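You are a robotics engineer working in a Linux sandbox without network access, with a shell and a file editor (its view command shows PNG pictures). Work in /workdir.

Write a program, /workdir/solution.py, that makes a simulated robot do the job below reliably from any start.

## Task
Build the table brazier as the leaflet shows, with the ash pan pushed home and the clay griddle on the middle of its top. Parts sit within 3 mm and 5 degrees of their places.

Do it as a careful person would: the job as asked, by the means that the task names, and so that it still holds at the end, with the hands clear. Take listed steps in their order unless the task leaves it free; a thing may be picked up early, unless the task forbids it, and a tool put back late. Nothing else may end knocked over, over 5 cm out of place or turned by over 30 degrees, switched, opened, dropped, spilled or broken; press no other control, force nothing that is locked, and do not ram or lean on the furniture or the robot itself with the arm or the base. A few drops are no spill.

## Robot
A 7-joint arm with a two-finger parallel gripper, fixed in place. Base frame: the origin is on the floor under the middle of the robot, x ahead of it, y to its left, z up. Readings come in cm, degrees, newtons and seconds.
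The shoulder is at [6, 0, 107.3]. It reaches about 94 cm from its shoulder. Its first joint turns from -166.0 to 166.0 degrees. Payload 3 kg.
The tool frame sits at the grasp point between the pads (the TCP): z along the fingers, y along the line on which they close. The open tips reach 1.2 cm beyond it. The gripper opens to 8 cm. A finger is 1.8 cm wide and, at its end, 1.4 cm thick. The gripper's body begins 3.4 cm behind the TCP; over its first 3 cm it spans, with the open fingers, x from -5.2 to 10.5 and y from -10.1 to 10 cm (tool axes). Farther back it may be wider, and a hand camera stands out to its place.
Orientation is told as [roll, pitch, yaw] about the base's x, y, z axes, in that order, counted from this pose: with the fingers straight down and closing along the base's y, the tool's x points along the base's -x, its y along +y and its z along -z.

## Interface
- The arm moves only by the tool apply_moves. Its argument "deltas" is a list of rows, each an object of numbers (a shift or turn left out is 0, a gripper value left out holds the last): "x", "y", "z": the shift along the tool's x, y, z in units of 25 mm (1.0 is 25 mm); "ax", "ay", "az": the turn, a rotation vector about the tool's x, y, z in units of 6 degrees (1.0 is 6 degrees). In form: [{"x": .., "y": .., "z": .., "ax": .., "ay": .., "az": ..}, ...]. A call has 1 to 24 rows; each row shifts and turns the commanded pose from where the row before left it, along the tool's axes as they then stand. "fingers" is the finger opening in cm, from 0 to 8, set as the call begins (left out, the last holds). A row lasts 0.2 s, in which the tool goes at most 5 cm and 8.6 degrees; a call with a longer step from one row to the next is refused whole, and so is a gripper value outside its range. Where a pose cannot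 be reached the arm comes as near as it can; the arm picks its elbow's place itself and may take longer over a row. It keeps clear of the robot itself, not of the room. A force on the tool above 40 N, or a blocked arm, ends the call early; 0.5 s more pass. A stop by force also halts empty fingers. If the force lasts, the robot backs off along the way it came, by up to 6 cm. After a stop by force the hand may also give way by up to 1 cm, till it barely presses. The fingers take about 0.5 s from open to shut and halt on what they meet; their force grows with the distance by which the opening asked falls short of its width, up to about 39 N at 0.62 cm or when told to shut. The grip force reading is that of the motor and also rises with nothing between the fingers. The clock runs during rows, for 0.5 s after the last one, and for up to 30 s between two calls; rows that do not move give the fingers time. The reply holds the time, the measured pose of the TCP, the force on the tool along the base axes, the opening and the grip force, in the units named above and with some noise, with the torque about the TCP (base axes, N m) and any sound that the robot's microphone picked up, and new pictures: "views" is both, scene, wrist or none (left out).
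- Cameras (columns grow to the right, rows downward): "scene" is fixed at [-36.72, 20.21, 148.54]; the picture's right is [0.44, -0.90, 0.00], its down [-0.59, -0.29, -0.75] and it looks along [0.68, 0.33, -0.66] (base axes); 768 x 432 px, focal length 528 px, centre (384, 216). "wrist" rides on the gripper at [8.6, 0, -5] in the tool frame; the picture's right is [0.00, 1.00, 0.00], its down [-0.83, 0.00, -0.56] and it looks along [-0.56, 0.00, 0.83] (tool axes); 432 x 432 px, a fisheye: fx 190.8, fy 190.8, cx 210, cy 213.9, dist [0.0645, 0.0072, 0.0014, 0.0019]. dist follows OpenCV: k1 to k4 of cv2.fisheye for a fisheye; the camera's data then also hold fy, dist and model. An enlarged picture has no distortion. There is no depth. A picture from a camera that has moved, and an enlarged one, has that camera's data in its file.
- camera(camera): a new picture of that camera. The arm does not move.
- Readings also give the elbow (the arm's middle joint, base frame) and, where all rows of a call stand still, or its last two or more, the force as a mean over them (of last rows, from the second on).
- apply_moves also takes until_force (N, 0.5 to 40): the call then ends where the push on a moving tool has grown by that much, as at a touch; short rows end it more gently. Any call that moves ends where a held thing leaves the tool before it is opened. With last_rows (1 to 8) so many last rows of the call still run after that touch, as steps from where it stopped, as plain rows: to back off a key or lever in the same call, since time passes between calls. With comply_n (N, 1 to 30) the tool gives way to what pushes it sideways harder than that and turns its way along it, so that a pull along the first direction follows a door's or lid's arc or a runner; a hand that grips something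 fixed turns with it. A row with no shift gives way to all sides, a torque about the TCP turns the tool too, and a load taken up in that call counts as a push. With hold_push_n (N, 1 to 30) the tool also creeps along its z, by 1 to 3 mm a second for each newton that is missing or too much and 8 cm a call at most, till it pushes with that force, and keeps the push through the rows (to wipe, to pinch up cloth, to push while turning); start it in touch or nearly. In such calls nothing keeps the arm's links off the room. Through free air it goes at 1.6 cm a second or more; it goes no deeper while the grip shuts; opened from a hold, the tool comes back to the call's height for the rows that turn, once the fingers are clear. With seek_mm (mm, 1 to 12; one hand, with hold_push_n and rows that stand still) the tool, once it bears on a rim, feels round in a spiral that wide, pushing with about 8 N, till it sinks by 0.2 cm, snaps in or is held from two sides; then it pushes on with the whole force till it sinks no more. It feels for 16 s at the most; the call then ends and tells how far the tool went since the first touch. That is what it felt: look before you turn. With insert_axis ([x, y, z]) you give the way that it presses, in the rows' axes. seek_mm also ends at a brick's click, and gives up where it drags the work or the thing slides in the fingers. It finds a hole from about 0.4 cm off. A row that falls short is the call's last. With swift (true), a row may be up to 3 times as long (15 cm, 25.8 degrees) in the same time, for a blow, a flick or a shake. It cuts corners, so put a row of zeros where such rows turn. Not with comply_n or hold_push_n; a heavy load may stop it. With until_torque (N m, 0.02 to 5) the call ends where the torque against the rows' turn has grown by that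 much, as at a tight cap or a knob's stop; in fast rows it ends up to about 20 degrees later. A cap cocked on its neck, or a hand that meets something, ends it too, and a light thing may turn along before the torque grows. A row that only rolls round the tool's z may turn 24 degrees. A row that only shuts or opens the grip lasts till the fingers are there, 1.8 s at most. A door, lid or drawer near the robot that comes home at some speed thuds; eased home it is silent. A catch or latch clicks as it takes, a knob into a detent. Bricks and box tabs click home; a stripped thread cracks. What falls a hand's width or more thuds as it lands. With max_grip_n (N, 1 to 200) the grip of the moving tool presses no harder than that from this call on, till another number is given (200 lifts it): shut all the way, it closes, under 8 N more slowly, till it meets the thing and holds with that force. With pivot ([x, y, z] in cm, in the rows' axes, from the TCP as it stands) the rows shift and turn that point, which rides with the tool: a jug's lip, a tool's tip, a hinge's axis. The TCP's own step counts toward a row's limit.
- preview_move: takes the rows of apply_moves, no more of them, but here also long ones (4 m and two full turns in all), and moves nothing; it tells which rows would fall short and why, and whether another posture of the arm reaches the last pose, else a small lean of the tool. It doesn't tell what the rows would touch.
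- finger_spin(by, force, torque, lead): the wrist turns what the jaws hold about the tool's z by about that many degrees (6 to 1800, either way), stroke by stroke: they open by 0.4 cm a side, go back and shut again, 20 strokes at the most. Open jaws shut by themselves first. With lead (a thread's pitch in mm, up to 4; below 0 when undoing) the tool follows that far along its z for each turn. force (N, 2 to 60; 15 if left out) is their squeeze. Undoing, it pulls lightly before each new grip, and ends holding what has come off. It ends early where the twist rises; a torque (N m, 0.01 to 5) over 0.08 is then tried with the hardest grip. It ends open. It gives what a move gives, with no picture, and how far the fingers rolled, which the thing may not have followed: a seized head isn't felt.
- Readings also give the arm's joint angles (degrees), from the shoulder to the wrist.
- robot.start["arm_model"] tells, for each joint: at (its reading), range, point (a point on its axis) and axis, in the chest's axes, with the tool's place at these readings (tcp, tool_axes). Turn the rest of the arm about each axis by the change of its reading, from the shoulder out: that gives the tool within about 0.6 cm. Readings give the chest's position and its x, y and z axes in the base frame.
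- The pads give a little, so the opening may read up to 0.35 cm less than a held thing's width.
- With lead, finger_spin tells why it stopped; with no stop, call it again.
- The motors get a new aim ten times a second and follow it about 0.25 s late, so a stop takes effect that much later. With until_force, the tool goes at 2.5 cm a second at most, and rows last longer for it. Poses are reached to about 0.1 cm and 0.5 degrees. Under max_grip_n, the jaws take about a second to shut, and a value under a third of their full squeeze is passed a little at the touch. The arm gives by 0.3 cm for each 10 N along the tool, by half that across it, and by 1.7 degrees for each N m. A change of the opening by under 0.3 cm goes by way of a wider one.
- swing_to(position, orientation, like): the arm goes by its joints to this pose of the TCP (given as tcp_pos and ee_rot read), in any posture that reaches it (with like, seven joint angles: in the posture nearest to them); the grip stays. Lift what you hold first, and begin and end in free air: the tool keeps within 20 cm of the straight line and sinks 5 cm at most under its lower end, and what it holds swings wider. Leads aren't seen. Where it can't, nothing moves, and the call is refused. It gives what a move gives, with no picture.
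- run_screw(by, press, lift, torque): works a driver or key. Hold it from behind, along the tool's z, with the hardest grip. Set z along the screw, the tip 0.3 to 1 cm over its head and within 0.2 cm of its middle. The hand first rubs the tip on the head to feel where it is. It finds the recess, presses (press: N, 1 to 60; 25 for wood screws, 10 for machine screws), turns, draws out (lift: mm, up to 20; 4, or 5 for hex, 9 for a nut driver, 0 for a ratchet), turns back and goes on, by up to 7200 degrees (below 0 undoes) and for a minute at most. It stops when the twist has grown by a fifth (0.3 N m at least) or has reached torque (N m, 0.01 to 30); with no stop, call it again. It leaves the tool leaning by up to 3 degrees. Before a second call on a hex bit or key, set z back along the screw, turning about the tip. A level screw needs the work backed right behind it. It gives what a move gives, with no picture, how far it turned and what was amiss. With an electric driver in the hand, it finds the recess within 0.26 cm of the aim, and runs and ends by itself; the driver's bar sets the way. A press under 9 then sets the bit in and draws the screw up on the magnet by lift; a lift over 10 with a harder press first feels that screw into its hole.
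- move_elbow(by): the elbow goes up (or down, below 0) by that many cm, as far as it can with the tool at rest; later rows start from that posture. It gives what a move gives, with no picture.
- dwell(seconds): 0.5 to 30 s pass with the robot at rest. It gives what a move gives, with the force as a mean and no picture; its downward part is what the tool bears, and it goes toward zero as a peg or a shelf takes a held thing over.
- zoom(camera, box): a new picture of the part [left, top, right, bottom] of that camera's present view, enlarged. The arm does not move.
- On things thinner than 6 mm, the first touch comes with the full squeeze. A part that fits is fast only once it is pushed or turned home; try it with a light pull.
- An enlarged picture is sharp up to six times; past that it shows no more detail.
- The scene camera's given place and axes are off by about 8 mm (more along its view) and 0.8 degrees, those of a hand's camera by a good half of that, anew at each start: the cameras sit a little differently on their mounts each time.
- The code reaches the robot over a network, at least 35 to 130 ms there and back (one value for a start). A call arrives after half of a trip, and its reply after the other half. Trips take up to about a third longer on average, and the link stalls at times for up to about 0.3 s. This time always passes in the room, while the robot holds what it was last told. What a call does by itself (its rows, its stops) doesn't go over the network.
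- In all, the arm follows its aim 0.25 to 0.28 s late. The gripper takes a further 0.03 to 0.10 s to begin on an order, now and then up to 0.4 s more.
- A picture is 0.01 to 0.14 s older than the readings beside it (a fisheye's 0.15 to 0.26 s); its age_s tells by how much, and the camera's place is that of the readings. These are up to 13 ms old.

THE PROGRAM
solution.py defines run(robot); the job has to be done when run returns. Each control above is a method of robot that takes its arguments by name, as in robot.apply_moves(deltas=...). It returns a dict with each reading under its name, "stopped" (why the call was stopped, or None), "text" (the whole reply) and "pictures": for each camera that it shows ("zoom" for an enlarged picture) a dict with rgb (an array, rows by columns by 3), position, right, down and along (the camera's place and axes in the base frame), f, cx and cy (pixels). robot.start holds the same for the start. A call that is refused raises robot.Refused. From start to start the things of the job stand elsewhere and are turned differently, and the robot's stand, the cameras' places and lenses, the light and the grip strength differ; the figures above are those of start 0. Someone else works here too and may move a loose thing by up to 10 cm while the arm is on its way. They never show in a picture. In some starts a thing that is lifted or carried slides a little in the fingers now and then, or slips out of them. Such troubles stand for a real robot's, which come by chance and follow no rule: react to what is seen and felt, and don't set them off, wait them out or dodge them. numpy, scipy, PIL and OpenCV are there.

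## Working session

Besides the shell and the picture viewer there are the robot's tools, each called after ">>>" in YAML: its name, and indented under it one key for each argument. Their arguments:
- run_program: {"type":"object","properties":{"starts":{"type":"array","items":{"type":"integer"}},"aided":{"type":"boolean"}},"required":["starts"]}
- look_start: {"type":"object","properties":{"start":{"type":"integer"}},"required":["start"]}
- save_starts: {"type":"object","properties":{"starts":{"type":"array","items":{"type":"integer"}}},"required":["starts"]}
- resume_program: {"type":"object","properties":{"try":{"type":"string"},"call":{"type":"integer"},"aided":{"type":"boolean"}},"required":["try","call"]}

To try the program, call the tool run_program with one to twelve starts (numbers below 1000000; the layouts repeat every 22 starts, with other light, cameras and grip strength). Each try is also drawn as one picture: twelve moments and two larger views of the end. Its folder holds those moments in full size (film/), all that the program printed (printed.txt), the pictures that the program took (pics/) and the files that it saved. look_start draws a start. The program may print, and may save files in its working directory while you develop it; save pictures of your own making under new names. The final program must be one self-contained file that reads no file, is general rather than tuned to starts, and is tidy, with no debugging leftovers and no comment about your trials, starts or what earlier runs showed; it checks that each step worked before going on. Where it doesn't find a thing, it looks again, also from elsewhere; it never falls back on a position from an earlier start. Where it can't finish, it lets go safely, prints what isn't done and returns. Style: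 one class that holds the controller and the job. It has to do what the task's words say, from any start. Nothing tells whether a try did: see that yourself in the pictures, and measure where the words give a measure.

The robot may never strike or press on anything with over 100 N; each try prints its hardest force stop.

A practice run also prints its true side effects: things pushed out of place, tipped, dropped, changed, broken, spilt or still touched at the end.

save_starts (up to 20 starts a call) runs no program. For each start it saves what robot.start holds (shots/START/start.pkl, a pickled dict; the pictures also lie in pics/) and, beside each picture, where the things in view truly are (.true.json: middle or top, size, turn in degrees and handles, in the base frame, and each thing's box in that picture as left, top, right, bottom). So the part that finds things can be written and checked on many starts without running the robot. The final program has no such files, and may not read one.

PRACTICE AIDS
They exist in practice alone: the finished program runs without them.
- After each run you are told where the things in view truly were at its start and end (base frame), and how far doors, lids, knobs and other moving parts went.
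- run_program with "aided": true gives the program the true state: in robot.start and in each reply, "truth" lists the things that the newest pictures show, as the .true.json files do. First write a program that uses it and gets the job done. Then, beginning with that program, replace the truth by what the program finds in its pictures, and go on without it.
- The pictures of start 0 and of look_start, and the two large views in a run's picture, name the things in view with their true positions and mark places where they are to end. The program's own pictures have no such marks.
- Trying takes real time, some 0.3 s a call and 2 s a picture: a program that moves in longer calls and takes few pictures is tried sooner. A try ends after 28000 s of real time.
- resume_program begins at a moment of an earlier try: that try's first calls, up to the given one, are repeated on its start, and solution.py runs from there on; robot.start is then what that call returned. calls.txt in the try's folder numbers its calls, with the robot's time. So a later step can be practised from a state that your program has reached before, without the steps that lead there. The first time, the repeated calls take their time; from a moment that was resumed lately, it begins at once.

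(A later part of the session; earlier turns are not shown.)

```bash
cd /workdir && cat src/h_job.py
```

```text
# ---------------------------------------------------------------- the job

KIT = ("pot frame", "griddle", "draught wall", "handle wall", "handle wall", "pierced wall", "rack", "grate",
       "ash pan")
SURE = {"base": 0.6, "ash pan": 0.33, "pot frame": 0.5, "griddle": 0.5, "grate": 0.5}
TABLE_GUESS = 74.0


class Builder:
    """Holds the robot and what is known of the table, and does the job."""

    def __init__(self, robot):
        self.robot, self.reply = robot, robot.start
        self.arm = arm_from(robot.start)
        self.bias = np.eye(4)
        self.lenses = {"wrist": np.eye(4), "scene": np.eye(4)}
        self.things, self.base, self.held = [], None, None

    # ------------------------------------------------------------ moving

    def reading(self):
        pose = shift(*self.reply["tcp_pos"])
        pose[:3, :3] = Rotation.from_euler("xyz", self.reply["ee_rot"], degrees=True).as_matrix()
        return pose @ DOWN

    def tool(self):
        return self.reading() @ self.bias

    def joints(self):
        return np.radians(self.reply["joint angles"])

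    def table(self):
        return self.base.pose[2, 3] if self.base else TABLE_GUESS

    def others(self, *left_out):
        return [item for item in self.things if item is not self.held and all(item is not x for x in left_out)]

    def send(self, poses, **options):
        """Takes the tool through these poses, a row each. Tells whether nothing stopped it."""
        rows = []
        for before, after in zip([self.tool()] + poses, poses):
            step = inverse(before) @ after
            values = np.r_[step[:3, 3] / 2.5, np.degrees(rotation_vector(step)) / 6]
            rows.append(dict(zip(("x", "y", "z", "ax", "ay", "az"), map(float, values))))
        for first in range(0, len(rows), 24):
            self.reply = self.robot.apply_moves(deltas=rows[first:first + 24], **options)
            if self.reply["stopped"]:
                break
        if self.held:
            self.held.pose = self.tool() @ self.held.in_hand
        return not self.reply["stopped"]

    def glide(self, goal, pace=1.5, **options):
        """A straight move at `pace` cm a row."""
        return self.send(between(self.tool(), goal, pace, 4 * pace if pace < 1.5 else 6), **options)

    def rest(self, rows=1, **options):
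        self.reply = self.robot.apply_moves(deltas=[{"x": 0.0}] * rows, **options)

    def room(self, tool, joints, opening, obstacles, load=None):
        """The least gap between the robot, with the blocks of its load, and the obstacles or the table."""
        hand = blocks_at(tool, hand_boxes(opening))
        wrist = wrist_blocks(self.arm, joints)
        gaps = [clearance(hand, obstacles), lowest(hand[:len(HAND)]) - self.table(),
                clearance(wrist, obstacles) - 0.5, lowest(wrist) - self.table() - 0.5]
        if load is not None:
            gaps += [clearance(load, obstacles), lowest(load) - self.table()]
        return min(gaps)

    def ease(self, tools, opening, obstacles):
        """For chains of tool poses: how well the robot fits in at the worst of each; it does above 0.3."""
        tools = np.array(tools)
        joints, slack = postures(self.arm, tools)
        result = np.minimum(slack.reshape(tools.shape[:2]).min(1) / 12, 1.5)
        joints = joints.reshape(len(tools), -1, 7)
        for n in np.flatnonzero(result > 0):
            for tool, angles in zip(tools[n], joints[n]):
                if result[n] > 0:
                    result[n] = min(result[n], self.room(tool, angles, np.broadcast_to(opening, len(tools))[n], obstacles))
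        return result

    def route(self, goal):
        """The chain of poses to a goal that keeps best clear of everything."""
        start, obstacles = self.tool(), blocks_of(self.others())
        (last,), _ = postures(self.arm, goal)
        best = None
        for rise, inward in ((0, 0), (4, 0), (8, 0), (8, 5), (14, 4), (20, 10), (26, 14)):
            top = min(start[2, 3], goal[2, 3]) + rise
            ends = [shift(*(-inward * unit((pose[:3, 3] - self.arm.points[0]) * (1, 1, 0)) + max(top - pose[2, 3], 0) * Z))
                    @ pose for pose in (start, goal)]
            (first, second), slack = postures(self.arm, ends, np.array([self.joints(), last]))
            if slack.min() < 0 and rise:
                continue
            first = first if rise else self.joints()
            count = int(np.degrees(np.abs(second - first).max()) / 5) + 3
            joints = np.r_[np.linspace(self.joints(), first, 4)[:-1], np.linspace(first, second, count),
                           np.linspace(second, last, 4)[1:]]
            poses = forward(self.arm, joints)[0]
            gaps = [self.room(pose, angles, self.reply["grip_width"], obstacles,
                              blocks_at(pose @ self.held.in_hand, self.held.part.boxes) if self.held else None)
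                    for pose, angles in zip(poses, joints)]
            near = [min(gaps[0] + gap(pose, poses[0])[0] / 4, gaps[-1] + gap(pose, poses[-1])[0] / 4, 2.5) for pose in poses]
            merit = np.min(np.subtract(gaps, near))
            if best is None or merit > best[0]:
                best = merit, [start] + list(poses[3 * (not rise) + 1:-1 - 3 * (not rise)]) + [goal]
            if merit > -0.2:
                break
        return best

    def travel(self, goal, **options):
        merit, poses = self.route(goal)
        if merit < -2:
            raise RuntimeError("there is no free way for the arm")
        if not self.send(paced(poses, *((2.5, 6) if self.held else (4, 8))), **options):
            raise RuntimeError(f"the arm was stopped on its way ({self.reply['stopped']})")
        distance, angle = gap(self.tool(), goal)
        if distance > 1.5 or angle > 4:
            raise RuntimeError("the arm did not arrive")

    # ------------------------------------------------------------ looking

    def view_of(self, picture, name):
        seat = shift(*picture["position"])
        seat[:3, :3] = Rotation.from_matrix(np.c_[picture["right"], picture["down"], picture["along"]]).as_matrix()
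        if name == "wrist":
            self.bias = inverse(self.reading()) @ seat @ inverse(CAMERA_MOUNT)
        boxes = hand_boxes(self.reply["grip_width"])
        return Record(rgb=cv2.GaussianBlur(picture["rgb"].astype(np.float32), (0, 0), 0.7), name=name, seat=seat,
                      f=picture["f"], cx=picture["cx"], cy=picture["cy"], dist=picture.get("dist"),
                      cone=np.cos(np.radians(61)), camera=seat @ self.lenses[name],
                      hand=(self.tool(), np.delete(boxes, [3, 4], 0) if name == "wrist" else boxes))

    def enlarge(self, view, points):
        """An enlargement round these points, as a list of one view or none."""
        local = carry(inverse(view.camera), points)
        pixels = project(view, local)
        pixels = pixels[in_picture(view, local, pixels, 0)]
        if len(pixels) < 2:
            return []
        size = np.array(view.rgb.shape[1::-1])
        half = np.clip(np.ptp(pixels, axis=0).max() / 2 + 10, 36, 160)
        centre = np.clip((pixels.min(0) + pixels.max(0)) / 2, half, size - half)
        box = [int(value) for value in np.r_[centre - half, centre + half]]
        return [self.view_of(self.robot.zoom(camera=view.name, box=box)["pictures"]["zoom"], view.name)]

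    def look(self, *targets):
        """The hand camera's view, and an enlargement of each set of points."""
        self.rest(views="wrist")
        view = self.view_of(self.reply["pictures"]["wrist"], "wrist")
        return [view] + [close for points in targets for close in self.enlarge(view, points)]

    def stance(self, target, distance, azimuth, elevation):
        """The tool pose from which the hand camera sees a point well clear of the fingers."""
        bearing = heading(target - self.arm.points[0]) + azimuth
        return (shift(*target) @ turn(Z, bearing) @ turn(Y, elevation - 65) @ DOWN @ turn(Y, -25)
                @ shift(z=-distance) @ turn(Y, 25) @ shift(*-CAMERA_MOUNT[:3, 3]))

    def look_round(self, target, stances, *targets):
        """Views of a point from those of the stances that the arm can take."""
        views = []
        for stance in stances:
            pose = self.stance(target, *stance)
            if self.ease([[pose]], 8, blocks_of(self.others()))[0] > 0.7:
                self.travel(pose)
                views += self.look(*targets)
        return views

    def find_base(self):
        scene = self.robot.start["pictures"]["scene"]
        aim = scene["position"] + np.multiply(scene["along"], (TABLE_GUESS - scene["position"][2]) / scene["along"][2])
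        shoulder = shift(*self.arm.points[0])
        for swing, radius in ((0, 50), (-25, 55), (25, 45), (-55, 50), (55, 50)):
            self.travel(shoulder @ turn(Z, heading(aim - shoulder[:3, 3]) + swing) @ shift(radius, 0, 5) @ DOWN, fingers=8.0)
            views = self.look()
            base = search(views, "base", np.r_[self.tool()[:2, 3], TABLE_GUESS], 28, [])
            if base and base.score > SURE["base"]:
                return base, views
        raise RuntimeError("the base is nowhere to be seen")

    def calibrate(self):
        """Measures the base, and with it how the cameras sit. Gives the views that it took."""
        self.base, views = self.find_base()
        base = self.base
        leaflet = thing("leaflet", base.pose @ LEAFLET)
        self.things = [base, leaflet]
        stances = ((23, 80, 62), (22, 0, 85), (26, 0, 48), (23, -80, 62))
        views += self.look_round(carry(base.pose, (0, 0, 7)), stances, points_of(base))
        base.pose, lens = fit(views[1:], base.part, base.pose, (2, 2, 2, 0, 0, 10), ROUGH + FINE, [],
                              lens_freedom=(0.5, 0.5, 0.5, 1, 1, 1))
        self.lenses["wrist"] = lens
        for view in views:
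            view.camera = view.seat @ lens
        if support(views[1:], base.part, base.pose, [])[0] < SURE["base"]:
            raise RuntimeError("the base could not be measured")
        leaflet.pose, _ = fit(views, leaflet.part, base.pose @ LEAFLET, (2, 2, 0.1, 3, 0.1, 3), (2.5, 2) + ROUGH,
                              screens_of([base]))
        return views

    def missing(self):
        kinds = list(KIT)
        for item in self.things:
            if item.kind in kinds:
                kinds.remove(item.kind)
        return kinds

    def spot(self, views, centre, radius):
        """Adds those of the missing parts that the views show."""
        wide = [view for view in views if view.dist is not None]
        for kind in self.missing():
            item = search(wide, kind, centre, radius, self.others())
            if item and item.score > SURE.get(kind, 0.42):
                self.things.append(item)

    def survey(self, views):
        """Looks over the table until the whole kit is found."""
        rounds = ((((20, 2), (30, -45, 75)), ((32, 8), (34, 0, 60)), ((20, 4), (31, 45, 68))),
                  (((-20, 3), (32, 0, 75)), ((18, -3), (26, 0, 88)), ((36, 0), (30, -30, 72)), ((22, 12), (30, 20, 65))),
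                  (((-22, 8), (28, 40, 65)), ((0, 12), (27, -60, 75)), ((20, -4), (27, -70, 60)), ((38, 0), (28, 40, 65))))
        for spots in rounds:
            if self.missing():
                for (x, y), stance in spots:
                    views = views + self.look_round(carry(self.base.pose, (x, y, 0)), [stance])
                self.spot(views, carry(self.base.pose, (10, 3, 0)), 45)

    def viewpoint(self, item, tried):
        """The stance that shows most of an item, and from a side that was not yet tried."""
        target, points = middle(item), points_of(item)[::7]
        options = [self.stance(target, distance, azimuth, elevation) for distance in (20, 26)
                   for azimuth in range(-90, 91, 30) for elevation in (45, 60, 75)]
        merits = np.minimum(self.ease([[pose] for pose in options], 8, blocks_of(self.others())), 1.4)
        for n, pose in enumerate(options):
            eye = carry(pose, CAMERA_MOUNT[:3, 3])
            seen = 1 - hidden(points, eye, screens_of(self.others(item))).mean()
            fresh = min([np.linalg.norm(unit(eye - target) - unit(old - target)) for old in tried] + [0.6])
            merits[n] += 3 * seen + 3 * fresh - np.linalg.norm(eye - target) / 20 - 9 * (merits[n] < 0.6)
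        return options[int(np.argmax(merits))]

    def remeasure(self, item, views):
        """Corrects an item's pose from fresh views. Tells whether it is still about there."""
        screens = screens_of(self.others(item))
        found = settled(views, item, ROUGH[2:] + FINE[3:], screens)
        latest = [view for view in views if np.array_equal(view.seat, views[-1].seat)]
        if min(found.score, settled(latest, found, (), screens).score) < SURE.get(item.kind, 0.42):
            return False
        item.pose = found.pose
        return True

    # ------------------------------------------------------------ handling

    def plan(self, item, place):
        """The best grip with which to take an item straight to a place on the base, and that pose; or None."""
        grips = grips_for(item)
        obstacles = blocks_of(self.others(item))
        merits = self.ease([[shift(z=z) @ item.pose @ grip.pose for z in (0, 3, 7)] for grip in grips],
                           [grip.opening for grip in grips], obstacles)
        options = [(grip, merit, self.base.pose @ place @ twin) for grip, merit in zip(grips, merits) if merit > 0.3
                   for twin in SYMMETRY[item.kind]]
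        if not options:
            return None
        merits = self.ease([[pose @ grip.pose for pose in way_home(item.kind, goal)] for grip, _, goal in options],
                           [grip.opening for grip, _, _ in options], obstacles)
        ranked = [(min(first, second) + (first + second) / 10 - grip.cost - gap(item.pose, goal)[1] / 900, grip, goal)
                  for (grip, first, goal), second in zip(options, merits) if second > 0.3]
        return max(ranked, key=lambda option: option[0])[1:] if ranked else None

    def take(self, item, grip, views):
        """Grips an item and lifts it clear."""
        self.travel(shift(z=7) @ item.pose @ grip.pose, fingers=float(grip.opening))
        if not self.remeasure(item, views + self.look(points_of(item))):
            raise RuntimeError(f"the {item.kind} is no longer where it was")
        goal = item.pose @ grip.pose
        if not (self.glide(shift(z=2.5) @ goal, until_force=8) and self.glide(goal, 0.4, until_force=5)):
            raise RuntimeError(f"the fingers met something on the way to the {item.kind}")
        self.rest(4, fingers=0.0)
        if abs(self.reply["grip_width"] + 0.15 - grip.width) > 0.4:
            raise RuntimeError(f"the fingers did not get the {item.kind}")
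        item.origin = item.pose
        self.held, item.in_hand, item.grip = item, inverse(self.tool()) @ item.pose, grip
        if not self.glide(shift(z=3) @ self.tool(), 0.5, until_force=20):
            raise RuntimeError(f"the {item.kind} did not come free")

    def from_afar(self, item):
        """The fixed camera's view of an item, trued up on the base, as a list of one view or none."""
        base = self.base
        whole = self.view_of(self.robot.start["pictures"]["scene"], "scene")
        points = np.r_[points_of(item), points_of(base)]
        views = self.enlarge(whole, np.r_[points + 2 * Z, points - 2 * Z])
        screens = screens_of(self.things, base)
        grid = sorted(product(np.arange(-2, 2.1, 0.5), repeat=2), key=np.linalg.norm)
        for view in views:
            for pitch, yaw in grid:
                view.camera = view.seat @ self.lenses["scene"] @ turn(X, pitch) @ turn(Y, yaw)
                view.camera = view.camera @ fit([view], base.part, base.pose, np.zeros(6), ROUGH[1:] + FINE[4:], screens,
                                                lens_freedom=(0.5, 0.5, 1, 1, 1, 0.7))[1]
                share, count = support([view], base.part, base.pose, screens)
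                if share > 0.5 and count > 60:
                    self.lenses["scene"] = inverse(view.seat) @ view.camera
                    return [view]
        return []

    def follow_base(self, views):
        """Corrects the pose of the base, and of all that is built on it."""
        base = self.base
        pose, _ = fit(views, base.part, base.pose, (0.5, 0.5, 0.1, 0, 0, 1.5), ROUGH[3:] + FINE[3:],
                      screens_of(self.things, base))
        moved = pose @ inverse(base.pose)
        for item in self.things:
            if item.placed or item is base:
                item.pose = moved @ item.pose

    def sight(self, item):
        """Measures the held item and the base in the same pictures."""
        points = points_of(self.base)
        views = self.look(np.r_[points_of(item), points[self.base.part.points[:, 2] > POST_TOP - 0.1]])
        tool = self.tool()
        item.pose = tool @ item.in_hand
        self.follow_base(views)
        views += self.from_afar(item)
        item.pose, _ = fit(views, item.part, item.pose, (0.4, 0.1, 0.3, 0.1, 4, 0.3), ROUGH[2:4] + FINE,
                           screens_of(self.things, item), tool)
        item.in_hand = inverse(tool) @ item.pose
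        return views

    def servo(self, pose, tolerance=0.035):
        """Brings the held item to a pose, correcting until its lowest points are there."""
        item = self.held
        points = item.part.points[item.part.points[:, 2] < item.part.points[:, 2].min() + 0.05]
        for _ in range(7):
            self.glide(pose @ inverse(item.in_hand), 0.4, until_force=6)
            error = carry(inverse(pose) @ item.pose, points) - points
            if np.all(np.abs(error).max(0) < tolerance * np.array([3 if item.kind.endswith("wall") else 1, 1, 3])):
                break

    def let_go(self):
        item, self.held = self.held, None
        self.rest(3, fingers=float(item.grip.opening))
        self.glide(shift(z=5) @ self.tool(), 1.0)

    def lower(self, item, goal):
        """Brings the held item down into its place."""
        place = inverse(self.base.pose) @ goal
        self.travel(way_home(item.kind, goal)[0] @ inverse(item.in_hand))
        self.sight(item)
        goal = self.base.pose @ place
        if item.kind == "ash pan":
            self.servo(way_home(item.kind, goal)[0], 0.06)
            self.glide(way_home(item.kind, goal)[-1] @ inverse(item.in_hand), 0.4, until_force=5)
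        else:
            entry = {"grate": POST_TOP - FLOOR - LEDGE, "pot frame": 1.0, "griddle": 0}.get(item.kind, POST_TOP - FLOOR)
            for y in (0, 0.08, -0.08, 0.16, -0.16, 0.24, -0.24):
                aim = goal @ shift(y=y)
                self.servo(shift(z=entry + 0.35) @ aim)
                if self.glide(shift(z=entry - 0.5) @ aim @ inverse(item.in_hand), 0.1, until_force=3) or not entry:
                    break
                self.glide(shift(z=0.35) @ self.tool())
            else:
                raise RuntimeError("no way in")
            for _ in range(4):
                if item.pose[2, 3] > goal[2, 3] + 0.6:
                    self.glide(shift(z=0.4) @ aim @ inverse(item.in_hand), 0.4, until_force=6)
            self.glide(shift(z=-0.3) @ aim @ inverse(item.in_hand), 0.1, until_force=4)
        self.let_go()
        item.placed = True

    def install(self, item, place):
        self.travel(self.viewpoint(item, []))
        views = self.look(points_of(item))
        if not self.remeasure(item, views):
            raise RuntimeError(f"the {item.kind} is no longer where it was")
        grip, goal = self.plan(item, place)
        self.take(item, grip, views)
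        self.lower(item, goal)

    def build(self):
        self.survey(self.calibrate())
        for kind, place in (("pierced wall", None), ("handle wall", WALL_PLACES["right"]),
                            ("handle wall", WALL_PLACES["left"]), ("draught wall", None), ("ash pan", None),
                            ("grate", None), ("pot frame", None), ("griddle", None)):
            item = next(item for item in self.things if item.kind == kind and not item.placed)
            for attempt in range(3):
                try:
                    self.install(item, PLACES.get(kind, place))
                    break
                except RuntimeError:
                    if self.reply["grip_width"] > 0.1 or attempt == 2:
                        raise
                    self.held = None
                    self.rest(3, fingers=2.0)
                    self.glide(shift(z=6) @ self.tool())
                    item.pose = item.origin


def run(robot):
    Builder(robot).build()
```

```bash
cd /workdir/work && cat make.py debug.py lg.sh off.py layouts.py x1.py dev.py mont.py; ls ../runs ../runs/015_start13 ../runs/010_start13 | head -120
```

```text
import sys,glob,pickle,base64
src=''.join(open(f).read() for f in sorted(glob.glob('/workdir/src/*.py')))
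a=sys.argv[1:]
if 'final' not in a:
    src+=open('/workdir/work/debug.py').read()
    for x in a:
        if x.endswith('.py'): src+=open(x).read()
        if ':' in x:
            run,call=x.split(':')
            st=pickle.load(open(f'/workdir/runs/{run}/state{call}.pkl','rb'))
            from dev import load
            st['arm']=vars(load('a','e')['arm_from'](pickle.load(open('/workdir/shots/0/start.pkl','rb'))))
            src=src.replace('self.arm = arm_from(robot.start)','self.arm = None')
            src+=f'RESUME=({call},{base64.b64encode(pickle.dumps(st))!r})\n'
open('/workdir/solution.py','w').write(src)
compile(src,'s','exec');print(len(src.split('\n')),'lines')


# ================================================================ development only
import pickle, time, traceback, os
_LOG = open('log.txt', 'w'); _N = [0]; _CALLS = [0]; _B = [None]
def _log(*a): print(*a, file=_LOG, flush=True)
def _rel(P, ref=None):
    if ref is None: ref = _B[0].base.pose if _B[0].base else np.eye(4)
    D = inverse(ref) @ P
    return '(%.2f %.2f %.2f | %.1f %.1f %.1f)' % (*D[:3, 3], *Rotation.from_matrix(D[:3, :3]).as_euler('xyz', degrees=True))
def _overlay(v, things):
    im = np.clip(v.rgb[..., ::-1], 0, 255).astype(np.uint8).copy()
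    im = cv2.resize(im, None, fx=1.5, fy=1.5, interpolation=cv2.INTER_CUBIC)
    for o in things:
        m = match(v, v.camera, o.part, o.pose, screens_of(things, o), 0.1)
        if m is None: continue
        hit = (m.clear > 0.12) & (np.abs(m.offsets) < np.maximum(1.1, 0.06 * m.scale))
        for p, h in zip(m.pixels, hit): cv2.circle(im, tuple(np.round(((p + .5) * 1.5 - .5) * 8).astype(int)), 8, (0, 255, 0) if h else (255, 0, 255), -1, cv2.LINE_AA, 3)
    return im
def _save(label, views, things):
    ims = [_overlay(v, things) for v in views[-6:]]
    if not ims: return
    h = max(i.shape[0] for i in ims)
    _N[0] += 1; name = 'd%03d_%s' % (_N[0], label.replace(' ', '_'))
    cv2.imwrite(name + '.jpg', np.hstack([np.pad(i, ((0, h - i.shape[0]), (0, 0), (0, 0))) for i in ims]))
    pickle.dump(([dict(vars(v), rgb=np.round(v.rgb).astype(np.uint8)) for v in views], _state(_B[0])), open(name + '.pkl', 'wb'))
    return name
def _state(b):
    return dict(lenses=b.lenses, bias=b.bias, things=[{k: (vars(v) if isinstance(v, Record) else v) for k, v in vars(t).items() if k != 'part'} for t in b.things],
                held=[t is b.held for t in b.things], rest={k: v for k, v in vars(b).items() if k not in ('robot', 'reply', 'arm', 'bias', 'lenses', 'things', 'base', 'held', 'scene', 'calibrate', 'lower')})
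class _Robot:
    def __init__(s, r): s.r = r; s.start = r.start; s.Refused = r.Refused
    def __getattr__(s, n):
        def f(**k):
            r = getattr(s.r, n)(**k); _CALLS[0] += 1
            if n not in ('zoom', 'camera', 'preview_move'):
                T = shift(*r['tcp_pos']); T[:3, :3] = Rotation.from_euler('xyz', r['ee_rot'], degrees=True).as_matrix()
                _log('   #%d t%.1f %s%s %s' % (_CALLS[0], r['t'], n[:5], len(k.get('deltas', '')), {a: (round(v, 2) if isinstance(v, float) else v) for a, v in k.items() if a != 'deltas'}), _rel(T), 'F', r.get('mean force', r['ft_force']), 'T', r['wrist_torque'], 'w', r['grip_width'], r['grasp_force'],
                     'q', np.round(r['joint angles']).astype(int).tolist() if len(k.get('deltas', '')) > 6 else '', r['stopped'] or '',
                     ' '.join(l for l in r['text'].split('\n') if any(w in l for w in ('reach', 'sound', 'heard', 'thud', 'click', 'short'))))
            if r.get('truth'): _B[0]._truth = r['truth']
            return r
        return f
def _truth_of(kind):
    return [(t['centre'], t['yaw'], t['tilt']) for t in getattr(_B[0], '_truth', []) if kind in t['name']]
def _wrap(name, before=None, after=None):
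    f = getattr(Builder, name, None)
    if f is None: return
    def g(self, *a, **k):
        ctx = before(self, *a, **k) if before else None
        try: r = f(self, *a, **k)
        except RuntimeError as e:
            if not getattr(e, 'told', 0): _log('RAISE in', name, e); e.told = 1
            raise
        if after: after(self, ctx, r, *a, **k)
        return r
    setattr(Builder, name, g)
_VIEWS = [[]]
_wrap('look', after=lambda s, c, r, *a, **k: _VIEWS.__setitem__(0, r))
_wrap('calibrate', after=lambda s, c, r: _log('CAL', _rel(s.base.pose, np.eye(4)), 'lens', _rel(s.lenses['wrist'], np.eye(4)), _rel(s.lenses['scene'], np.eye(4))))
_wrap('spot', after=lambda s, c, r, views, *a: _log('SPOT', _save('spot', [v for v in views if v.dist is not None], s.things), 'missing', s.missing(), *['\n     %s %.2f %s' % (t.kind, getattr(t, 'score', 0), _rel(t.pose)) for t in s.things]))
_wrap('remeasure', before=lambda s, it, v, *a, **k: it.pose, after=lambda s, c, r, it, v, *a, **k: _log('REMEASURE', it.kind, r, _rel(it.pose), 'change', _rel(it.pose, c), 'mid', middle(it).round(2), _truth_of(it.kind), _save('re_' + it.kind, v, s.things)))
_wrap('sight', before=lambda s, it, *a: (it.in_hand, s.base.pose), after=lambda s, c, r, it, *a: _log('SIGHT', it.kind, 'base', _rel(s.base.pose, c[1]), 'item', _rel(it.pose), 'in hand', _rel(it.in_hand @ inverse(c[0]), np.eye(4)), 'from grip', _rel(it.in_hand @ it.grip.pose, np.eye(4)), ['%.2f' % support([v], it.part, it.pose, screens_of(s.things, it))[0] for v in r], _save('sight_' + it.kind, r, s.things)))
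_wrap('glide', after=lambda s, c, r, *a, **k: _log('      @', _rel(s.held.pose)) if s.held else None)
_wrap('route', after=lambda s, c, r, *a: _log('   route %.1f %d' % (r[0], len(r[1]))) if r[0] < -0.2 else None)
_wrap('take', before=lambda s, it, grip, *a: _log('TAKE', it.kind, _rel(grip.pose @ DOWN, np.eye(4))))
def _install(s, it, *a, **k):
    _log('INSTALL', getattr(it, 'kind', it), 'call', _CALLS[0], 'cpu %.0f' % time.process_time()); pickle.dump(_state(s), open('state%d.pkl' % _CALLS[0], 'wb'))
_wrap('install', before=_install)
for _n in ('travel', 'lower', 'let_go'): _wrap(_n)
def run(robot):
    b = _B[0] = Builder(_Robot(robot)); t0 = time.time()
    try:
        if RESUME:
            import base64
            st = pickle.loads(base64.b64decode(RESUME[1])); _CALLS[0] = RESUME[0]
            b.lenses, b.bias = st['lenses'], st['bias']; vars(b).update(st['rest']); b.arm = Record(**st['arm'])
            b.things = [Record(part=SHAPES[t['kind']], **{k: (Record(**v) if isinstance(v, dict) else v) for k, v in t.items()}) for t in st['things']]
            b.base = b.things[0]
            b.calibrate = lambda: []
        EXPERIMENT(b)
    except Exception:
        traceback.print_exc(file=_LOG); print(traceback.format_exc()[-100:])
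    print('calls', _CALLS[0], 't', b.reply['t'], 'real %.0f cpu %.0f' % (time.time() - t0, time.process_time()))
def EXPERIMENT(b): b.build()
RESUME = None
#!/bin/bash
# usage: lg.sh runprefix from to
cd /workdir/runs/$1*; sed -n '/^INSTALL/,$p' log.txt | sed 's/; the commanded pose is now the measured one//; s/apply//; s/ q  *$//; s/until_force/uf/; s/{.views.: .wrist.}/V/' | grep -v '^  File\|^    [a-z~^]' | cut -c1-${4:-210} | sed -n "${2:-1},${3:-100}p"
import layouts,time
from dev import *
g=load();globals().update(g)
START=pickle.load(open('/workdir/shots/0/start.pkl','rb'))
def builder(s):
    b=Builder(Record(start=START));W,k=layouts.world(s,g)
    b.things=[thing(w.kind,w.pose) for w in W];b.base=[t for t in b.things if t.kind=='base'][0]
    import os
    if os.path.exists(f'found{s}.pkl'):
        b.things=[thing(*a) for a in pickle.load(open(f'found{s}.pkl','rb'))];b.base=b.things[0]
    return b
def rel(P,ref=np.eye(4)):
    D=inverse(ref)@P
    return '(%.1f %.1f %.1f|%.0f %.0f %.0f)'%(*D[:3,3],*Rotation.from_matrix(D[:3,:3]).as_euler('xyz',degrees=True))
if __name__=='__main__':
  for s in (list(map(int,sys.argv[1:])) or range(22)):
    b=builder(s);o=[];t0=time.time()
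    for kind,place in (("pierced wall", None), ("handle wall", WALL_PLACES["right"]),("handle wall", WALL_PLACES["left"]), ("draught wall", None), ("ash pan", None),("grate", None), ("pot frame", None), ("griddle", None)):
        c=sorted([t for t in b.things if t.kind==kind and not t.placed],key=lies);place=PLACES.get(kind,place)
        if not c: o.append('?'+kind);continue
        it=c[0];p=b.plan(it,place)
        o.append(kind[:4]+('*' if lies(it) else '')+(':NONE' if p is None else ':%.0f'%slant(-(it.pose@p[0].pose)[:3,2])))
        it.pose=b.base.pose@place;it.placed=True
    print(s,' '.join(o),'%.1fs'%(time.time()-t0))
import json,pickle,glob
from dev import *
def truths():
    out={}
    for s in range(28):
        for c in('scene','wrist'):
            for t in json.load(open(f'/workdir/shots/{s}/pics/000_{c}.true.json'))['things']:
                L=out.setdefault(s%22,[])
                if not any(u['name']==t['name'] and np.linalg.norm(np.subtract(u['centre'],t['centre']))<1 for u in L): L.append(t)
    return out
import numpy as np
if __name__=='__main__':
    for s,L in truths().items():
        n=[t['name'] for t in L]
        print(s,[k for k in ('brazier base','wall rack','brazier leaflet','pot frame','clay griddle','fire grate') if k not in n])
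def world(s,g):
    globals().update({k:v for k,v in g.items() if not k.startswith('__')})
    L=truths()[s];W=[]
    for t in L:
        c=t['centre'];T=shift(c[0],c[1],74)@turn(Z,t['yaw']);n=t['name']
        if n.endswith('wall'):
            tilt=t['tilt'] if t['tilt']>45 else 0
            P=shift(*c)@turn(Z,t['yaw'])@turn(X,tilt)@shift(0,-.2*(n[0]=='h'),-4.5)
        elif n=='ash pan': P=T@shift(0,-4.65,0)
        elif n=='brazier base': P=T@shift(0,1.4,0);n='base'
        elif n in('fire grate','clay griddle','wall rack'): P=T;n=n.split()[1]
        elif n=='pot frame': P=T
        else: continue
        W.append(Record(kind=n,pose=P,part=SHAPES[n]))
    k={w.kind:w for w in W}
    def add(n,P): W.append(Record(kind=n,pose=P,part=SHAPES[n]));k[n]=W[-1]
    if 'rack' not in k: add('rack',k['draught wall'].pose@shift(0,6.1,-.8))
    if 'base' not in k: add('base',{9:shift(23.5,50.5,74),15:shift(51.4,25.2,74)@turn(Z,-45)@shift(0,1.4,0),20:None}[s] if s!=20 else B20())
    add('leaflet',k['base'].pose@LEAFLET)
    return W,k
def B20(): return shift(37.2,46.4,74)@turn(Z,-45)@shift(0,1.4,0)
def EXPERIMENT(b):
    item=next(t for t in b.things if t.kind=='pierced wall')
    def lower(item,goal):
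        place=inverse(b.base.pose)@goal
        b.travel(shift(z=10.1)@goal@inverse(item.in_hand))
        item.in_hand=inverse(item.grip.pose)
        base=b.sight(item);goal=base@place
        def at(y,z): return base@shift(0,y,z)@place
        def tell(tag): 
            e=inverse(goal)@item.pose;_log('   @',tag,_rel(item.pose,base),'ends %.2f %.2f'%tuple(carry(inverse(base)@item.pose,[(6.1,0,0),(-6.1,0,0)])[:,1]))
        for i in range(5):
            b.glide(at(0,9.4)@inverse(item.in_hand),0.5);tell('servo')
        base=b.sight(item)
        for y in (0,.1,.2,-.1,-.2):
            for i in range(3): b.glide(at(y,9.3)@inverse(item.in_hand),0.5)
            tell('y%.2f'%y)
            b.glide(at(y,8.6)@inverse(item.in_hand),0.1,until_force=3);tell('down')
            b.glide(shift(z=.2+9.1+1.8-(item.pose[2,3]-base[2,3]))@b.tool(),0.3)
        raise ValueError
    b.lower=lower;b.build()
import sys,pickle,glob,os
sys.path.insert(0,'/workdir/work')
from mont import mont
def load(*names):
    g={}
    src=''.join(open(f).read() for f in sorted(glob.glob('/workdir/src/*.py')) if not names or os.path.basename(f)[0] in names)
    exec(compile(src,'src','exec'),g)
    return g
import cv2,sys,numpy as np
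def mont(files,out,cols=2,scale=1.0):
    ims=[cv2.imread(f) if isinstance(f,str) else f for f in files]
    ims=[cv2.resize(i,None,fx=scale,fy=scale,interpolation=cv2.INTER_AREA if scale<1 else cv2.INTER_CUBIC) for i in ims]
    h=max(i.shape[0] for i in ims);w=max(i.shape[1] for i in ims)
    rows=(len(ims)+cols-1)//cols
    o=np.zeros((rows*h,cols*w,3),np.uint8)
    for k,i in enumerate(ims):
        r,c=divmod(k,cols);o[r*h:r*h+i.shape[0],c*w:c*w+i.shape[1]]=i
    cv2.imwrite(out,o)
if __name__=='__main__':
    mont(sys.argv[4:],sys.argv[1],int(sys.argv[2]),float(sys.argv[3]))
../runs:
002_start3
004_start13
005_start0
006_start35
007_start20
008_start0
008_start10
008_start13
008_start14
008_start18
008_start2
008_start20
008_start21
008_start3
008_start4
008_start6
008_start8
009_start13
010_start13
011_start13
012_start13
013_start13
014_start13
015_start13

../runs/010_start13:
calls.txt
d001_spot.jpg
d001_spot.pkl
d002_re_pierced_wall.jpg
d002_re_pierced_wall.pkl
film
film.png
log.txt
pics
printed.txt
solution.py
state20.pkl

../runs/015_start13:
calls.txt
d001_re_pierced_wall.jpg
d001_re_pierced_wall.pkl
d002_re_pierced_wall.jpg
d002_re_pierced_wall.pkl
d003_re_pierced_wall.jpg
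d003_re_pierced_wall.pkl
film
film.png
log.txt
pics
printed.txt
solution.py
state20.pkl
state34.pkl
```

View /workdir/start0/pics/000_scene.png

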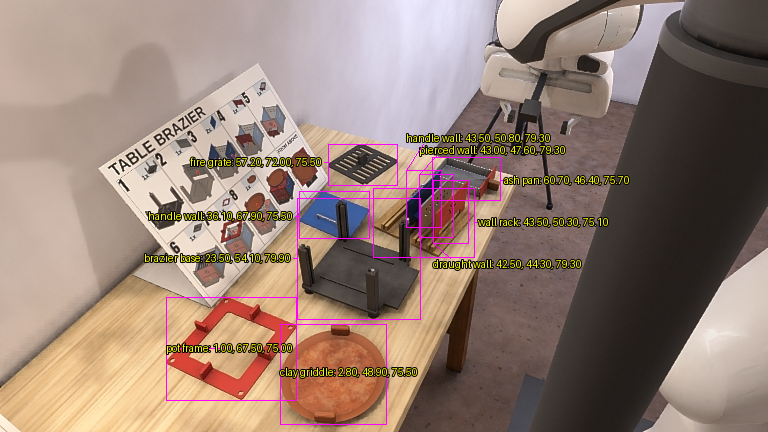

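```bash
cd /workdir/work && ./lg.sh 015 1 40; echo; ./lg.sh 014 1 60; cat a1.py a2.py
```

```text
INSTALL pierced wall call 20 cpu 1
   #21 t33.0 16 {} (19.28 -10.95 18.55 | -0.4 -5.1 -17.3) F [0.0, -0.2, 0.8] T [0.01, -0.01, 0.01] w 7.99 0.0 q [51, 15, -7, 123, -4, 40, 65]  
   #22 t33.8 1 V (19.25 -10.95 18.57 | -0.5 -5.1 -17.1) F [0.12, -0.27, 0.06] T [0.03, -0.01, 0.02] w 7.99 0.1
REMEASURE pierced wall True (20.16 -11.10 0.80 | -0.1 0.0 177.7) change (-0.08 -0.04 0.00 | -0.0 0.0 0.1) mid [48.65 39.45 79.24] [([48.6, 39.4, 79.3], -3.0, 0)] d001_re_pierced_wall
TAKE pierced wall (-0.00 0.00 8.50 | 0.0 -0.0 0.0)
   #24 t39.7 24 {'fingers': 1.7} (20.15 -11.11 16.31 | -0.3 0.6 166.0) F [0.6, -0.8, 0.7] T [0.03, 0.02, 0.0] w 1.74 0.1 q [24, 20, 19, 121, -10, 41, -116]  
   #25 t40.7 2 {'fingers': 1.7} (20.13 -11.15 16.21 | -0.4 0.3 177.9) F [-0.6, 0.2, -0.2] T [0.0, -0.03, -0.02] w 1.74 0.1
   #26 t41.5 1 V (20.12 -11.14 16.21 | -0.4 0.2 177.7) F [0.0, 0.01, -0.09] T [0.0, 0.02, 0.02] w 1.74 0.0
REMEASURE pierced wall True (20.11 -11.08 0.80 | 0.1 0.0 177.6) change (0.06 -0.02 0.00 | 0.2 0.0 -0.1) mid [48.6  39.48 79.24] [([48.6, 39.4, 79.3], -3.0, 0)] d002_re_pierced_wall
   #28 t44.4 3 {'uf': 8} (20.12 -11.17 11.80 | 0.3 -0.3 177.7) F [-0.1, -0.3, -0.8] T [0.01, -0.02, 0.03] w 1.74 0.1
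   #29 t46.4 7 {'uf': 5} (20.17 -11.07 9.24 | -0.1 -0.1 177.6) F [0.0, -0.2, 0.4] T [-0.04, 0.01, 0.0] w 1.74 0.0 q [24, 28, 18, 120, -16, 34, -124]  
   #30 t48.0 4 {'fingers': 0.0} (20.16 -11.07 9.29 | -0.1 0.0 177.6) F [-0.82, -0.15, 0.99] T [-0.01, 0.01, -0.02] w 0.22 36.1
   #31 t49.8 6 {'uf': 20} (20.10 -11.11 12.40 | -0.1 -0.1 177.6) F [-0.3, -0.4, -2.5] T [0.01, -0.01, -0.01] w 0.16 36.0
      @ (20.03 -11.12 3.91 | 0.1 -0.1 177.6)
   #32 t54.8 24 {} (-2.35 -7.93 38.48 | -0.1 0.2 179.5) F [-0.1, 0.1, -0.3] T [0.03, -0.02, 0.0] w 0.01 26.6 q [30, -18, 31, 127, 10, 68, -123] stopped in row 22: the held thing left the tool heard: thud
RAISE in travel the arm was stopped on its way (stopped in row 22: the held thing left the tool)
   #33 t56.2 3 {'fingers': 2.0} (-2.26 -7.95 38.50 | 0.0 0.2 179.5) F [-0.18, 0.04, -0.12] T [0.0, 0.01, 0.01] w 2.0 0.1
   #34 t57.6 4 {} (-2.25 -8.05 44.54 | -0.1 0.2 179.5) F [-0.2, -0.7, -0.4] T [-0.01, 0.0, 0.03] w 2.0 0.0
INSTALL pierced wall call 34 cpu 2
   #35 t63.2 24 {} (21.44 -11.02 20.15 | 2.6 9.8 -5.4) F [0.4, 0.7, 0.1] T [-0.01, 0.0, 0.01] w 2.0 0.1 q [22, 20, 18, 113, 3, 54, 44]  
   #36 t64.2 2 {} (22.49 -11.96 18.03 | -0.1 9.8 -17.5) F [-0.2, 0.1, 0.0] T [-0.04, -0.01, -0.01] w 2.0 0.0
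   #37 t65.0 1 V (22.51 -12.01 18.03 | -0.1 9.8 -17.4) F [0.36, 0.31, -0.16] T [0.01, -0.03, 0.0] w 2.0 0.1
REMEASURE pierced wall False (20.11 -11.08 0.80 | 0.1 0.0 177.6) change (0.00 0.00 0.00 | 0.0 0.0 0.0) mid [48.6  39.48 79.24] [([26.3, 42.8, 80.3], 0.0, 2)] d003_re_pierced_wall
RAISE in install the pierced wall is no longer where it was
Traceback (most recent call last):
RuntimeError: the pierced wall is no longer where it was

INSTALL pierced wall call 20 cpu 0
   #21 t32.9 16 {} (19.21 -10.94 18.58 | -0.3 -5.1 -17.1) F [0.2, -0.1, 0.9] T [0.01, 0.0, 0.01] w 7.99 0.0 q [52, 15, -8, 123, -4, 40, 65]  
   #22 t33.7 1 V (19.24 -10.96 18.60 | -0.3 -5.1 -17.0) F [-0.44, 0.63, 0.08] T [0.01, -0.03, 0.01] w 7.99 0.1
REMEASURE pierced wall True (20.14 -11.07 0.80 | -0.1 0.0 177.7) change (-0.06 -0.07 0.00 | -0.0 0.0 0.1) mid [48.64 39.48 79.24] [([48.6, 39.4, 79.3], -3.0, 0)] d001_re_pierced_wall
TAKE pierced wall (-0.00 0.00 8.50 | 0.0 -0.0 0.0)
   #24 t39.5 24 {'fingers': 1.7} (20.12 -11.14 16.35 | -0.1 0.3 166.1) F [-1.1, 0.0, -0.3] T [0.03, -0.02, 0.02] w 1.74 0.0 q [24, 20, 19, 121, -10, 41, -117]  
   #25 t40.5 2 {'fingers': 1.7} (20.15 -11.14 16.22 | -0.2 0.1 177.8) F [0.1, -0.5, 0.7] T [-0.01, 0.02, -0.01] w 1.74 0.0
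   #26 t41.3 1 V (20.12 -11.12 16.22 | -0.2 0.1 177.7) F [-0.21, -0.18, -0.08] T [0.0, -0.04, 0.02] w 1.74 0.0
REMEASURE pierced wall True (20.15 -11.10 0.80 | 0.1 0.0 177.7) change (-0.01 0.03 0.00 | 0.2 -0.0 0.0) mid [48.65 39.46 79.24] [([48.6, 39.4, 79.3], -3.0, 0)] d002_re_pierced_wall
   #28 t44.0 3 {'uf': 8} (20.11 -11.17 11.77 | 0.2 -0.3 177.6) F [-0.2, -0.3, -1.1] T [-0.01, 0.02, 0.03] w 1.74 0.0
   #29 t46.1 7 {'uf': 5} (20.27 -11.05 9.24 | 0.4 0.0 177.6) F [0.4, 0.0, -1.4] T [0.02, 0.0, -0.06] w 1.74 0.0 q [25, 28, 18, 120, -16, 34, -124]  
   #30 t47.7 4 {'fingers': 0.0} (20.25 -11.05 9.26 | 0.5 0.1 177.6) F [0.14, 0.03, -0.09] T [-0.02, 0.04, 0.02] w 0.2 35.6
   #31 t49.7 7 {'uf': 20} (20.22 -11.12 12.35 | 0.4 0.1 177.6) F [1.4, 0.0, -1.3] T [0.01, 0.03, 0.03] w 0.2 35.8 q [23, 25, 19, 120, -14, 38, -125]  
   #32 t55.3 24 {} (-3.27 -1.55 33.71 | 0.1 0.0 -179.9) F [-0.2, -0.2, -1.5] T [-0.01, -0.05, 0.0] w 0.2 36.5 q [31, -5, 37, 122, 3, 62, -114]  
   #33 t57.4 7 {} (0.02 6.62 20.32 | 0.1 0.0 -179.9) F [-1.1, -0.1, -1.9] T [0.01, 0.05, 0.02] w 0.2 36.0 q [37, 24, 34, 111, -17, 50, -100]  
   #34 t58.2 1 V (0.03 6.59 20.34 | 0.1 0.0 -179.9) F [0.09, 0.04, -1.75] T [0.01, -0.05, 0.04] w 0.2 36.2
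SIGHT pierced wall base (0.01 0.01 0.01 | 0.0 -0.0 -0.0) item (0.25 6.61 12.21 | 0.4 0.5 -179.9) in hand (0.14 -0.02 -0.40 | -0.3 0.4 -0.0) from grip (0.14 -0.02 -0.40 | -0.3 0.4 -0.0) d003_sight_pierced_wall
   #37 t59.8 3 {} (-0.08 6.56 19.39 | -0.2 -0.4 -179.9) F [0.3, -1.1, -1.4] T [-0.04, 0.01, -0.01] w 0.2 36.3
   @ servo (0.08 6.62 11.26 | 0.1 0.1 -179.9) ends 6.61 6.64
   #38 t60.6 1 {} (-0.12 6.51 19.30 | -0.1 -0.4 179.6) F [0.1, 0.1, -2.7] T [0.0, 0.0, -0.03] w 0.2 35.9
   @ servo (0.04 6.56 11.17 | 0.2 0.1 179.6) ends 6.60 6.52
   #39 t61.4 1 {} (-0.13 6.50 19.34 | -0.5 -0.8 -179.9) F [-0.3, -0.3, -1.7] T [-0.01, 0.0, -0.03] w 0.2 36.3
   @ servo (-0.02 6.61 11.21 | -0.2 -0.3 -179.9) ends 6.59 6.62
   #40 t62.2 1 {} (-0.13 6.52 19.38 | -0.1 -0.4 -179.9) F [-0.8, 0.1, -1.6] T [-0.02, -0.01, -0.03] w 0.2 36.2
   @ servo (0.03 6.57 11.25 | 0.2 0.1 -179.9) ends 6.55 6.58
   #41 t63.3 1 {} (-0.28 6.46 19.32 | -0.5 -0.3 179.9) F [0.5, -0.5, -1.1] T [-0.1, -0.13, 0.03] w 0.2 36.2
   @ servo (-0.10 6.56 11.19 | -0.2 0.2 179.9) ends 6.57 6.56
   #42 t64.1 1 V (-0.27 6.46 19.32 | -0.5 -0.4 179.9) F [0.11, 0.01, -1.98] T [-0.06, -0.01, 0.05] w 0.2 36.3
SIGHT pierced wall base (0.02 0.02 0.03 | 0.0 -0.0 -0.0) item (0.65 6.52 11.49 | -0.0 2.9 179.9) in hand (0.35 0.01 -0.28 | -0.1 2.8 0.0) from grip (0.47 -0.01 -0.69 | -0.4 3.2 -0.0) d004_sight_pierced_wall
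   #45 t65.6 2 {} (-0.37 6.53 19.01 | -0.1 -3.3 -179.6) F [-0.2, -3.7, -0.6] T [-0.21, 0.03, 0.19] w 0.2 36.0
   #46 t66.4 1 {} (-0.41 6.44 19.03 | -0.4 -3.3 179.8) F [3.9, -3.2, 1.8] T [-0.27, 0.03, 0.28] w 0.2 35.7
   #47 t67.2 1 {} (-0.59 6.48 18.99 | -0.4 -3.4 -179.8) F [2.5, -4.2, 2.5] T [-0.28, 0.06, 0.29] w 0.2 36.8
   @ y0.00 (-0.08 6.53 11.13 | 0.1 -0.1 -179.8) ends 6.51 6.55
   #48 t68.2 8 {'uf': 3} (-0.60 6.49 18.99 | -0.1 -3.4 -179.9) F [0.0, -3.9, 0.0] T [-0.27, 0.02, 0.2] w 0.2 35.8 q [36, 25, 35, 112, -14, 50, -102] stopped in row 2: the force on the tool changed by as much as
   @ down (-0.09 6.50 11.13 | 0.4 -0.1 -179.9) ends 6.49 6.51
   #49 t69.0 1 {} (-0.63 6.45 19.01 | -0.6 -3.2 180.0) F [1.5, -4.0, 1.2] T [-0.32, 0.05, 0.27] w 0.2 36.0
   #50 t69.8 1 {} (-0.57 6.63 18.97 | -0.3 -3.5 -179.7) F [-0.3, -6.0, 1.9] T [-0.45, 0.18, 0.38] w 0.2 35.9
   #51 t70.6 1 {} (-0.55 6.63 18.95 | -0.3 -3.6 -179.7) F [-0.9, -6.2, 1.3] T [-0.38, 0.26, 0.36] w 0.23 36.1
   #52 t71.4 1 {} (-0.58 6.68 19.03 | -0.6 -3.0 179.7) F [-0.2, -5.7, 1.0] T [-0.44, 0.23, 0.42] w 0.23 36.0
   @ y0.10 (-0.02 6.76 11.17 | -0.1 0.3 179.7) ends 6.79 6.72
   #53 t72.8 8 {'uf': 3} (-0.55 6.66 18.97 | -0.3 -3.0 179.9) F [0.6, -4.5, -0.4] T [-0.33, 0.04, 0.31] w 0.23 35.8 q [36, 25, 35, 111, -15, 49, -102] stopped in row 4: the force on the tool changed by as much 
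   @ down (0.01 6.70 11.11 | 0.2 0.3 179.9) ends 6.71 6.68
   #54 t73.5 1 {} (-0.57 6.70 18.99 | -0.6 -2.8 180.0) F [0.8, -4.9, 1.1] T [-0.37, 0.0, 0.38] w 0.24 35.6
   #55 t74.3 1 {} (-0.53 6.74 18.98 | -0.4 -3.1 -179.9) F [1.8, -6.6, 2.3] T [-0.39, 0.09, 0.38] w 0.24 35.7
   #56 t75.2 1 {} (-0.50 6.78 18.95 | -0.2 -3.3 179.7) F [1.2, -6.1, 0.4] T [-0.41, 0.12, 0.39] w 0.24 36.1
   #57 t75.9 1 {} (-0.50 6.74 18.95 | -0.8 -3.4 179.9) F [1.1, -5.4, -0.6] T [-0.39, -0.04, 0.35] w 0.24 35.5
   @ y0.20 (0.01 6.84 11.09 | -0.3 -0.1 179.9) ends 6.86 6.83
   #58 t77.0 7 {'uf': 3} (-0.51 6.69 18.95 | -0.7 -3.3 -179.8) F [0.2, -3.5, 0.5] T [-0.26, 0.12, 0.25] w 0.23 36.2 q [35, 25, 35, 112, -15, 49, -102] stopped in row 2: the force on the tool changed by as much 
   @ down (0.01 6.78 11.09 | -0.2 -0.0 -179.8) ends 6.77 6.80
   #59 t77.8 1 {} (-0.49 6.68 18.93 | -0.7 -3.4 -179.9) F [0.7, -4.3, -0.8] T [-0.3, 0.03, 0.28] w 0.23 35.8
   #60 t78.6 1 {} (-0.57 6.53 18.96 | -1.0 -3.0 179.7) F [-0.8, -1.6, -0.9] T [-0.08, 0.08, 0.04] w 0.23 35.8
   #61 t79.4 1 {} (-0.57 6.56 19.00 | -0.6 -3.4 179.7) F [0.3, -1.0, -1.5] T [0.0, 0.04, 0.0] w 0.23 36.1
   #62 t80.2 1 {} (-0.50 6.50 18.96 | -0.6 -3.4 -179.8) F [-0.4, 0.7, -0.8] T [0.01, 0.02, 0.0] w 0.23 36.0
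   @ y-0.10 (0.01 6.58 11.10 | -0.1 -0.1 -179.8) ends 6.56 6.60
   #63 t81.4 8 {'uf': 3} (-0.54 6.42 18.98 | -0.6 -3.4 -179.8) F [-0.4, -0.5, -2.8] T [0.0, -0.04, -0.01] w 0.23 36.2 q [35, 25, 35, 112, -14, 49, -102] stopped in row 3: the force on the tool changed by as muc
   @ down (-0.03 6.50 11.12 | -0.1 -0.1 -179.8) ends 6.48 6.52
   #64 t82.2 1 {} (-0.54 6.44 18.99 | -0.6 -3.4 -179.8) F [0.0, -0.7, -2.2] T [-0.01, 0.0, 0.0] w 0.23 36.5
   #65 t83.0 1 {} (-0.47 6.38 18.97 | -0.5 -3.3 -179.9) F [0.5, 0.9, 0.7] T [0.05, 0.08, -0.06] w 0.23 35.4
   #66 t83.8 1 {} (-0.48 6.36 18.98 | -0.4 -3.2 -179.9) F [0.8, 1.5, 0.0] T [0.03, 0.08, -0.04] w 0.23 36.2
   #67 t84.6 1 {} (-0.54 6.28 18.99 | -0.4 -3.2 -179.8) F [0.2, 0.5, 0.2] T [0.04, 0.07, -0.02] w 0.23 36.2
import layouts,time
from dev import *
g=load('a','b','c','d','e');globals().update(g)
arm=arm_from(pickle.load(open('/workdir/shots/0/start.pkl','rb')))
def pinch(at,yaw,tilt,roll=0): return shift(*at)@turn(Z,yaw)@DOWN@turn(Y,tilt)@turn(X,roll)@shift(0,0,-.3)
LY=shift(0,0,HANDLE_UP)@turn(X,-90)
def ends(phi,above):
    h=.3+.9*(np.cos(np.radians(phi))+abs(np.sin(np.radians(phi))))
    return LY@(pinch((0,0,h),90,-phi) if above else pinch((0,0,h),-90,phi))
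def bar(yaw,tilt,roll): return LY@pinch((0,0,1.7),yaw,tilt,roll)
def clear(T,op,obs):
    hb=blocks_at(T,hand_boxes(op));return min(clearance(hb,obs),lowest(hb[:6])-74)
for s in range(22):
    W,k=layouts.world(s,g)
    out=f'{s}: '
    for w in W:
        if w.kind=='handle wall' and slant(w.pose[:3,2])>45:
            obs=np.concatenate([blocks_at(o.pose,o.part.boxes) for o in W if o is not w and o.kind!='pierced wall' and not(o.kind=='handle wall' and slant(o.pose[:3,2])<45)])
            E=[(p,a) for p in(-30,-15,0,10,20,30) for a in(0,1)]
            T=np.array([w.pose@ends(*e) for e in E]);q,room=postures(arm,T)
            ok=[f'{p}{"ba"[a]}' for (p,a),t,r in zip(E,T,room) if r>6 and clear(t,6.6,obs)>.6]
            B=[(y,t,r) for y in(0,180) for t in(-20,0,20,35) for r in(-15,0,15)]
            T=np.array([w.pose@bar(*e) for e in B]);q,room=postures(arm,T)
            nb=sum(r>6 and clear(t,2.0,obs)>.6 for t,r in zip(T,room))
            out+=f"[r{np.hypot(*(w.pose[:2,3]-(6,0))):.0f} ends {' '.join(ok)} | bar {nb}] "
    G=k['grate'];obs=np.concatenate([blocks_at(o.pose,o.part.boxes) for o in W if o.kind in('base','rack','leaflet')])
    B=[(y+d,t) for y in(0,90,180,270) for d in (0,-15,15) for t in(0,10,-10,20,-20,30,40,50)]
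    T=np.array([G.pose@pinch((0,0,2.2),*e) for e in B]);t0=time.time();q,room=postures(arm,T);t0=time.time()-t0
    ok=sorted([(abs(b[1]),b[0],int(r)) for b,t,r in zip(B,T,room) if r>0 and clear(t,3.5,obs)>.6])
    out+=f" grate r{np.hypot(*(G.pose[:2,3]-(6,0))):.1f} {ok[:2]} best {max(ok,key=lambda a:a[2]) if ok else None}"
    print(out)
    if s in(0,4,5,18,20,6):
      for side in(90,-90):
        P=k['base'].pose@turn(Z,side)@shift(0,GROOVE,FLOOR);obs=np.concatenate([blocks_at(o.pose,o.part.boxes) for o in W if o.kind not in('handle wall','pierced wall')]);o=''
        for e in [(p,a) for p in(-15,0,10,20,30) for a in(0,1)]:
            T=np.array([P@shift(0,0,z)@ends(*e) for z in(10.5,8,6,5,4,3,2,1,0)]);q,room=postures(arm,T)
            good=[r>6 and clear(t,7,obs)>.6 and min(clearance(wrist_blocks(arm,j),obs),lowest(wrist_blocks(arm,j))-74)>1 for t,r,j in zip(T,room,q)]
            n=(good+[False]).index(False);o+=f' {e[0]}{"ba"[e[1]]}:{([None]+[10.5,8,6,5,4,3,2,1,0])[n]}'
        print('     side',side,o)
print(t0)
exec(open('a1.py').read().split('for s in range(22)')[0])
def topdown(W,B,extra=(),k=6):
    im=np.full((int(55*k),int(75*k),3),255,np.uint8)
    def px(P): P=carry(inverse(B),P);return np.c_[(P[:,0]+25)*k,(32-P[:,1])*k].astype(np.int32)
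    def draw(b,c):
        for r in b:
            C=np.array([r[0]+(np.array(sg)*r[4])@r[1:4] for sg in product((-1,1),repeat=3)])
            cv2.polylines(im,[cv2.convexHull(px(C))],True,c,1)
    for w in W: draw(blocks_at(w.pose,w.part.boxes),(255,0,0) if w.kind=='handle wall' else (0,0,0))
    for b in extra: draw(b,(0,0,255))
    for r in(76,82): 
        c=px(np.array([[6,0,74.]]))[0];cv2.circle(im,tuple(map(int,c)),int(r*k),(0,160,0),1)
    return im
if __name__=='__main__':
  ims=[]
  for s in (0,1,4,8,10,14,17,18,20,21,3,12):
    W,k=layouts.world(s,g);ex=[]
    for w in W:
        if w.kind=='handle wall' and slant(w.pose[:3,2])>45:
            O=[o for o in W if o is not w and o.kind!='pierced wall' and not(o.kind=='handle wall' and slant(o.pose[:3,2])<45)]
            for y in(0,180):
                T=w.pose@bar(y,0,0);q,room=postures(arm,T);hb=blocks_at(T,hand_boxes(2))
                print(s,y,room.round(0),[(o.kind,round(c,1)) for o in O if (c:=clearance(hb,blocks_at(o.pose,o.part.boxes)))<1],round(lowest(hb[:6])-74,1),end=' | ')
            print()
            ex.append(hb[:4])
    im=topdown(W,k['base'].pose,ex);cv2.putText(im,str(s),(5,25),0,1,(0,0,0),2);ims.append(im)
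  mont(ims,'m1.png',4)
```

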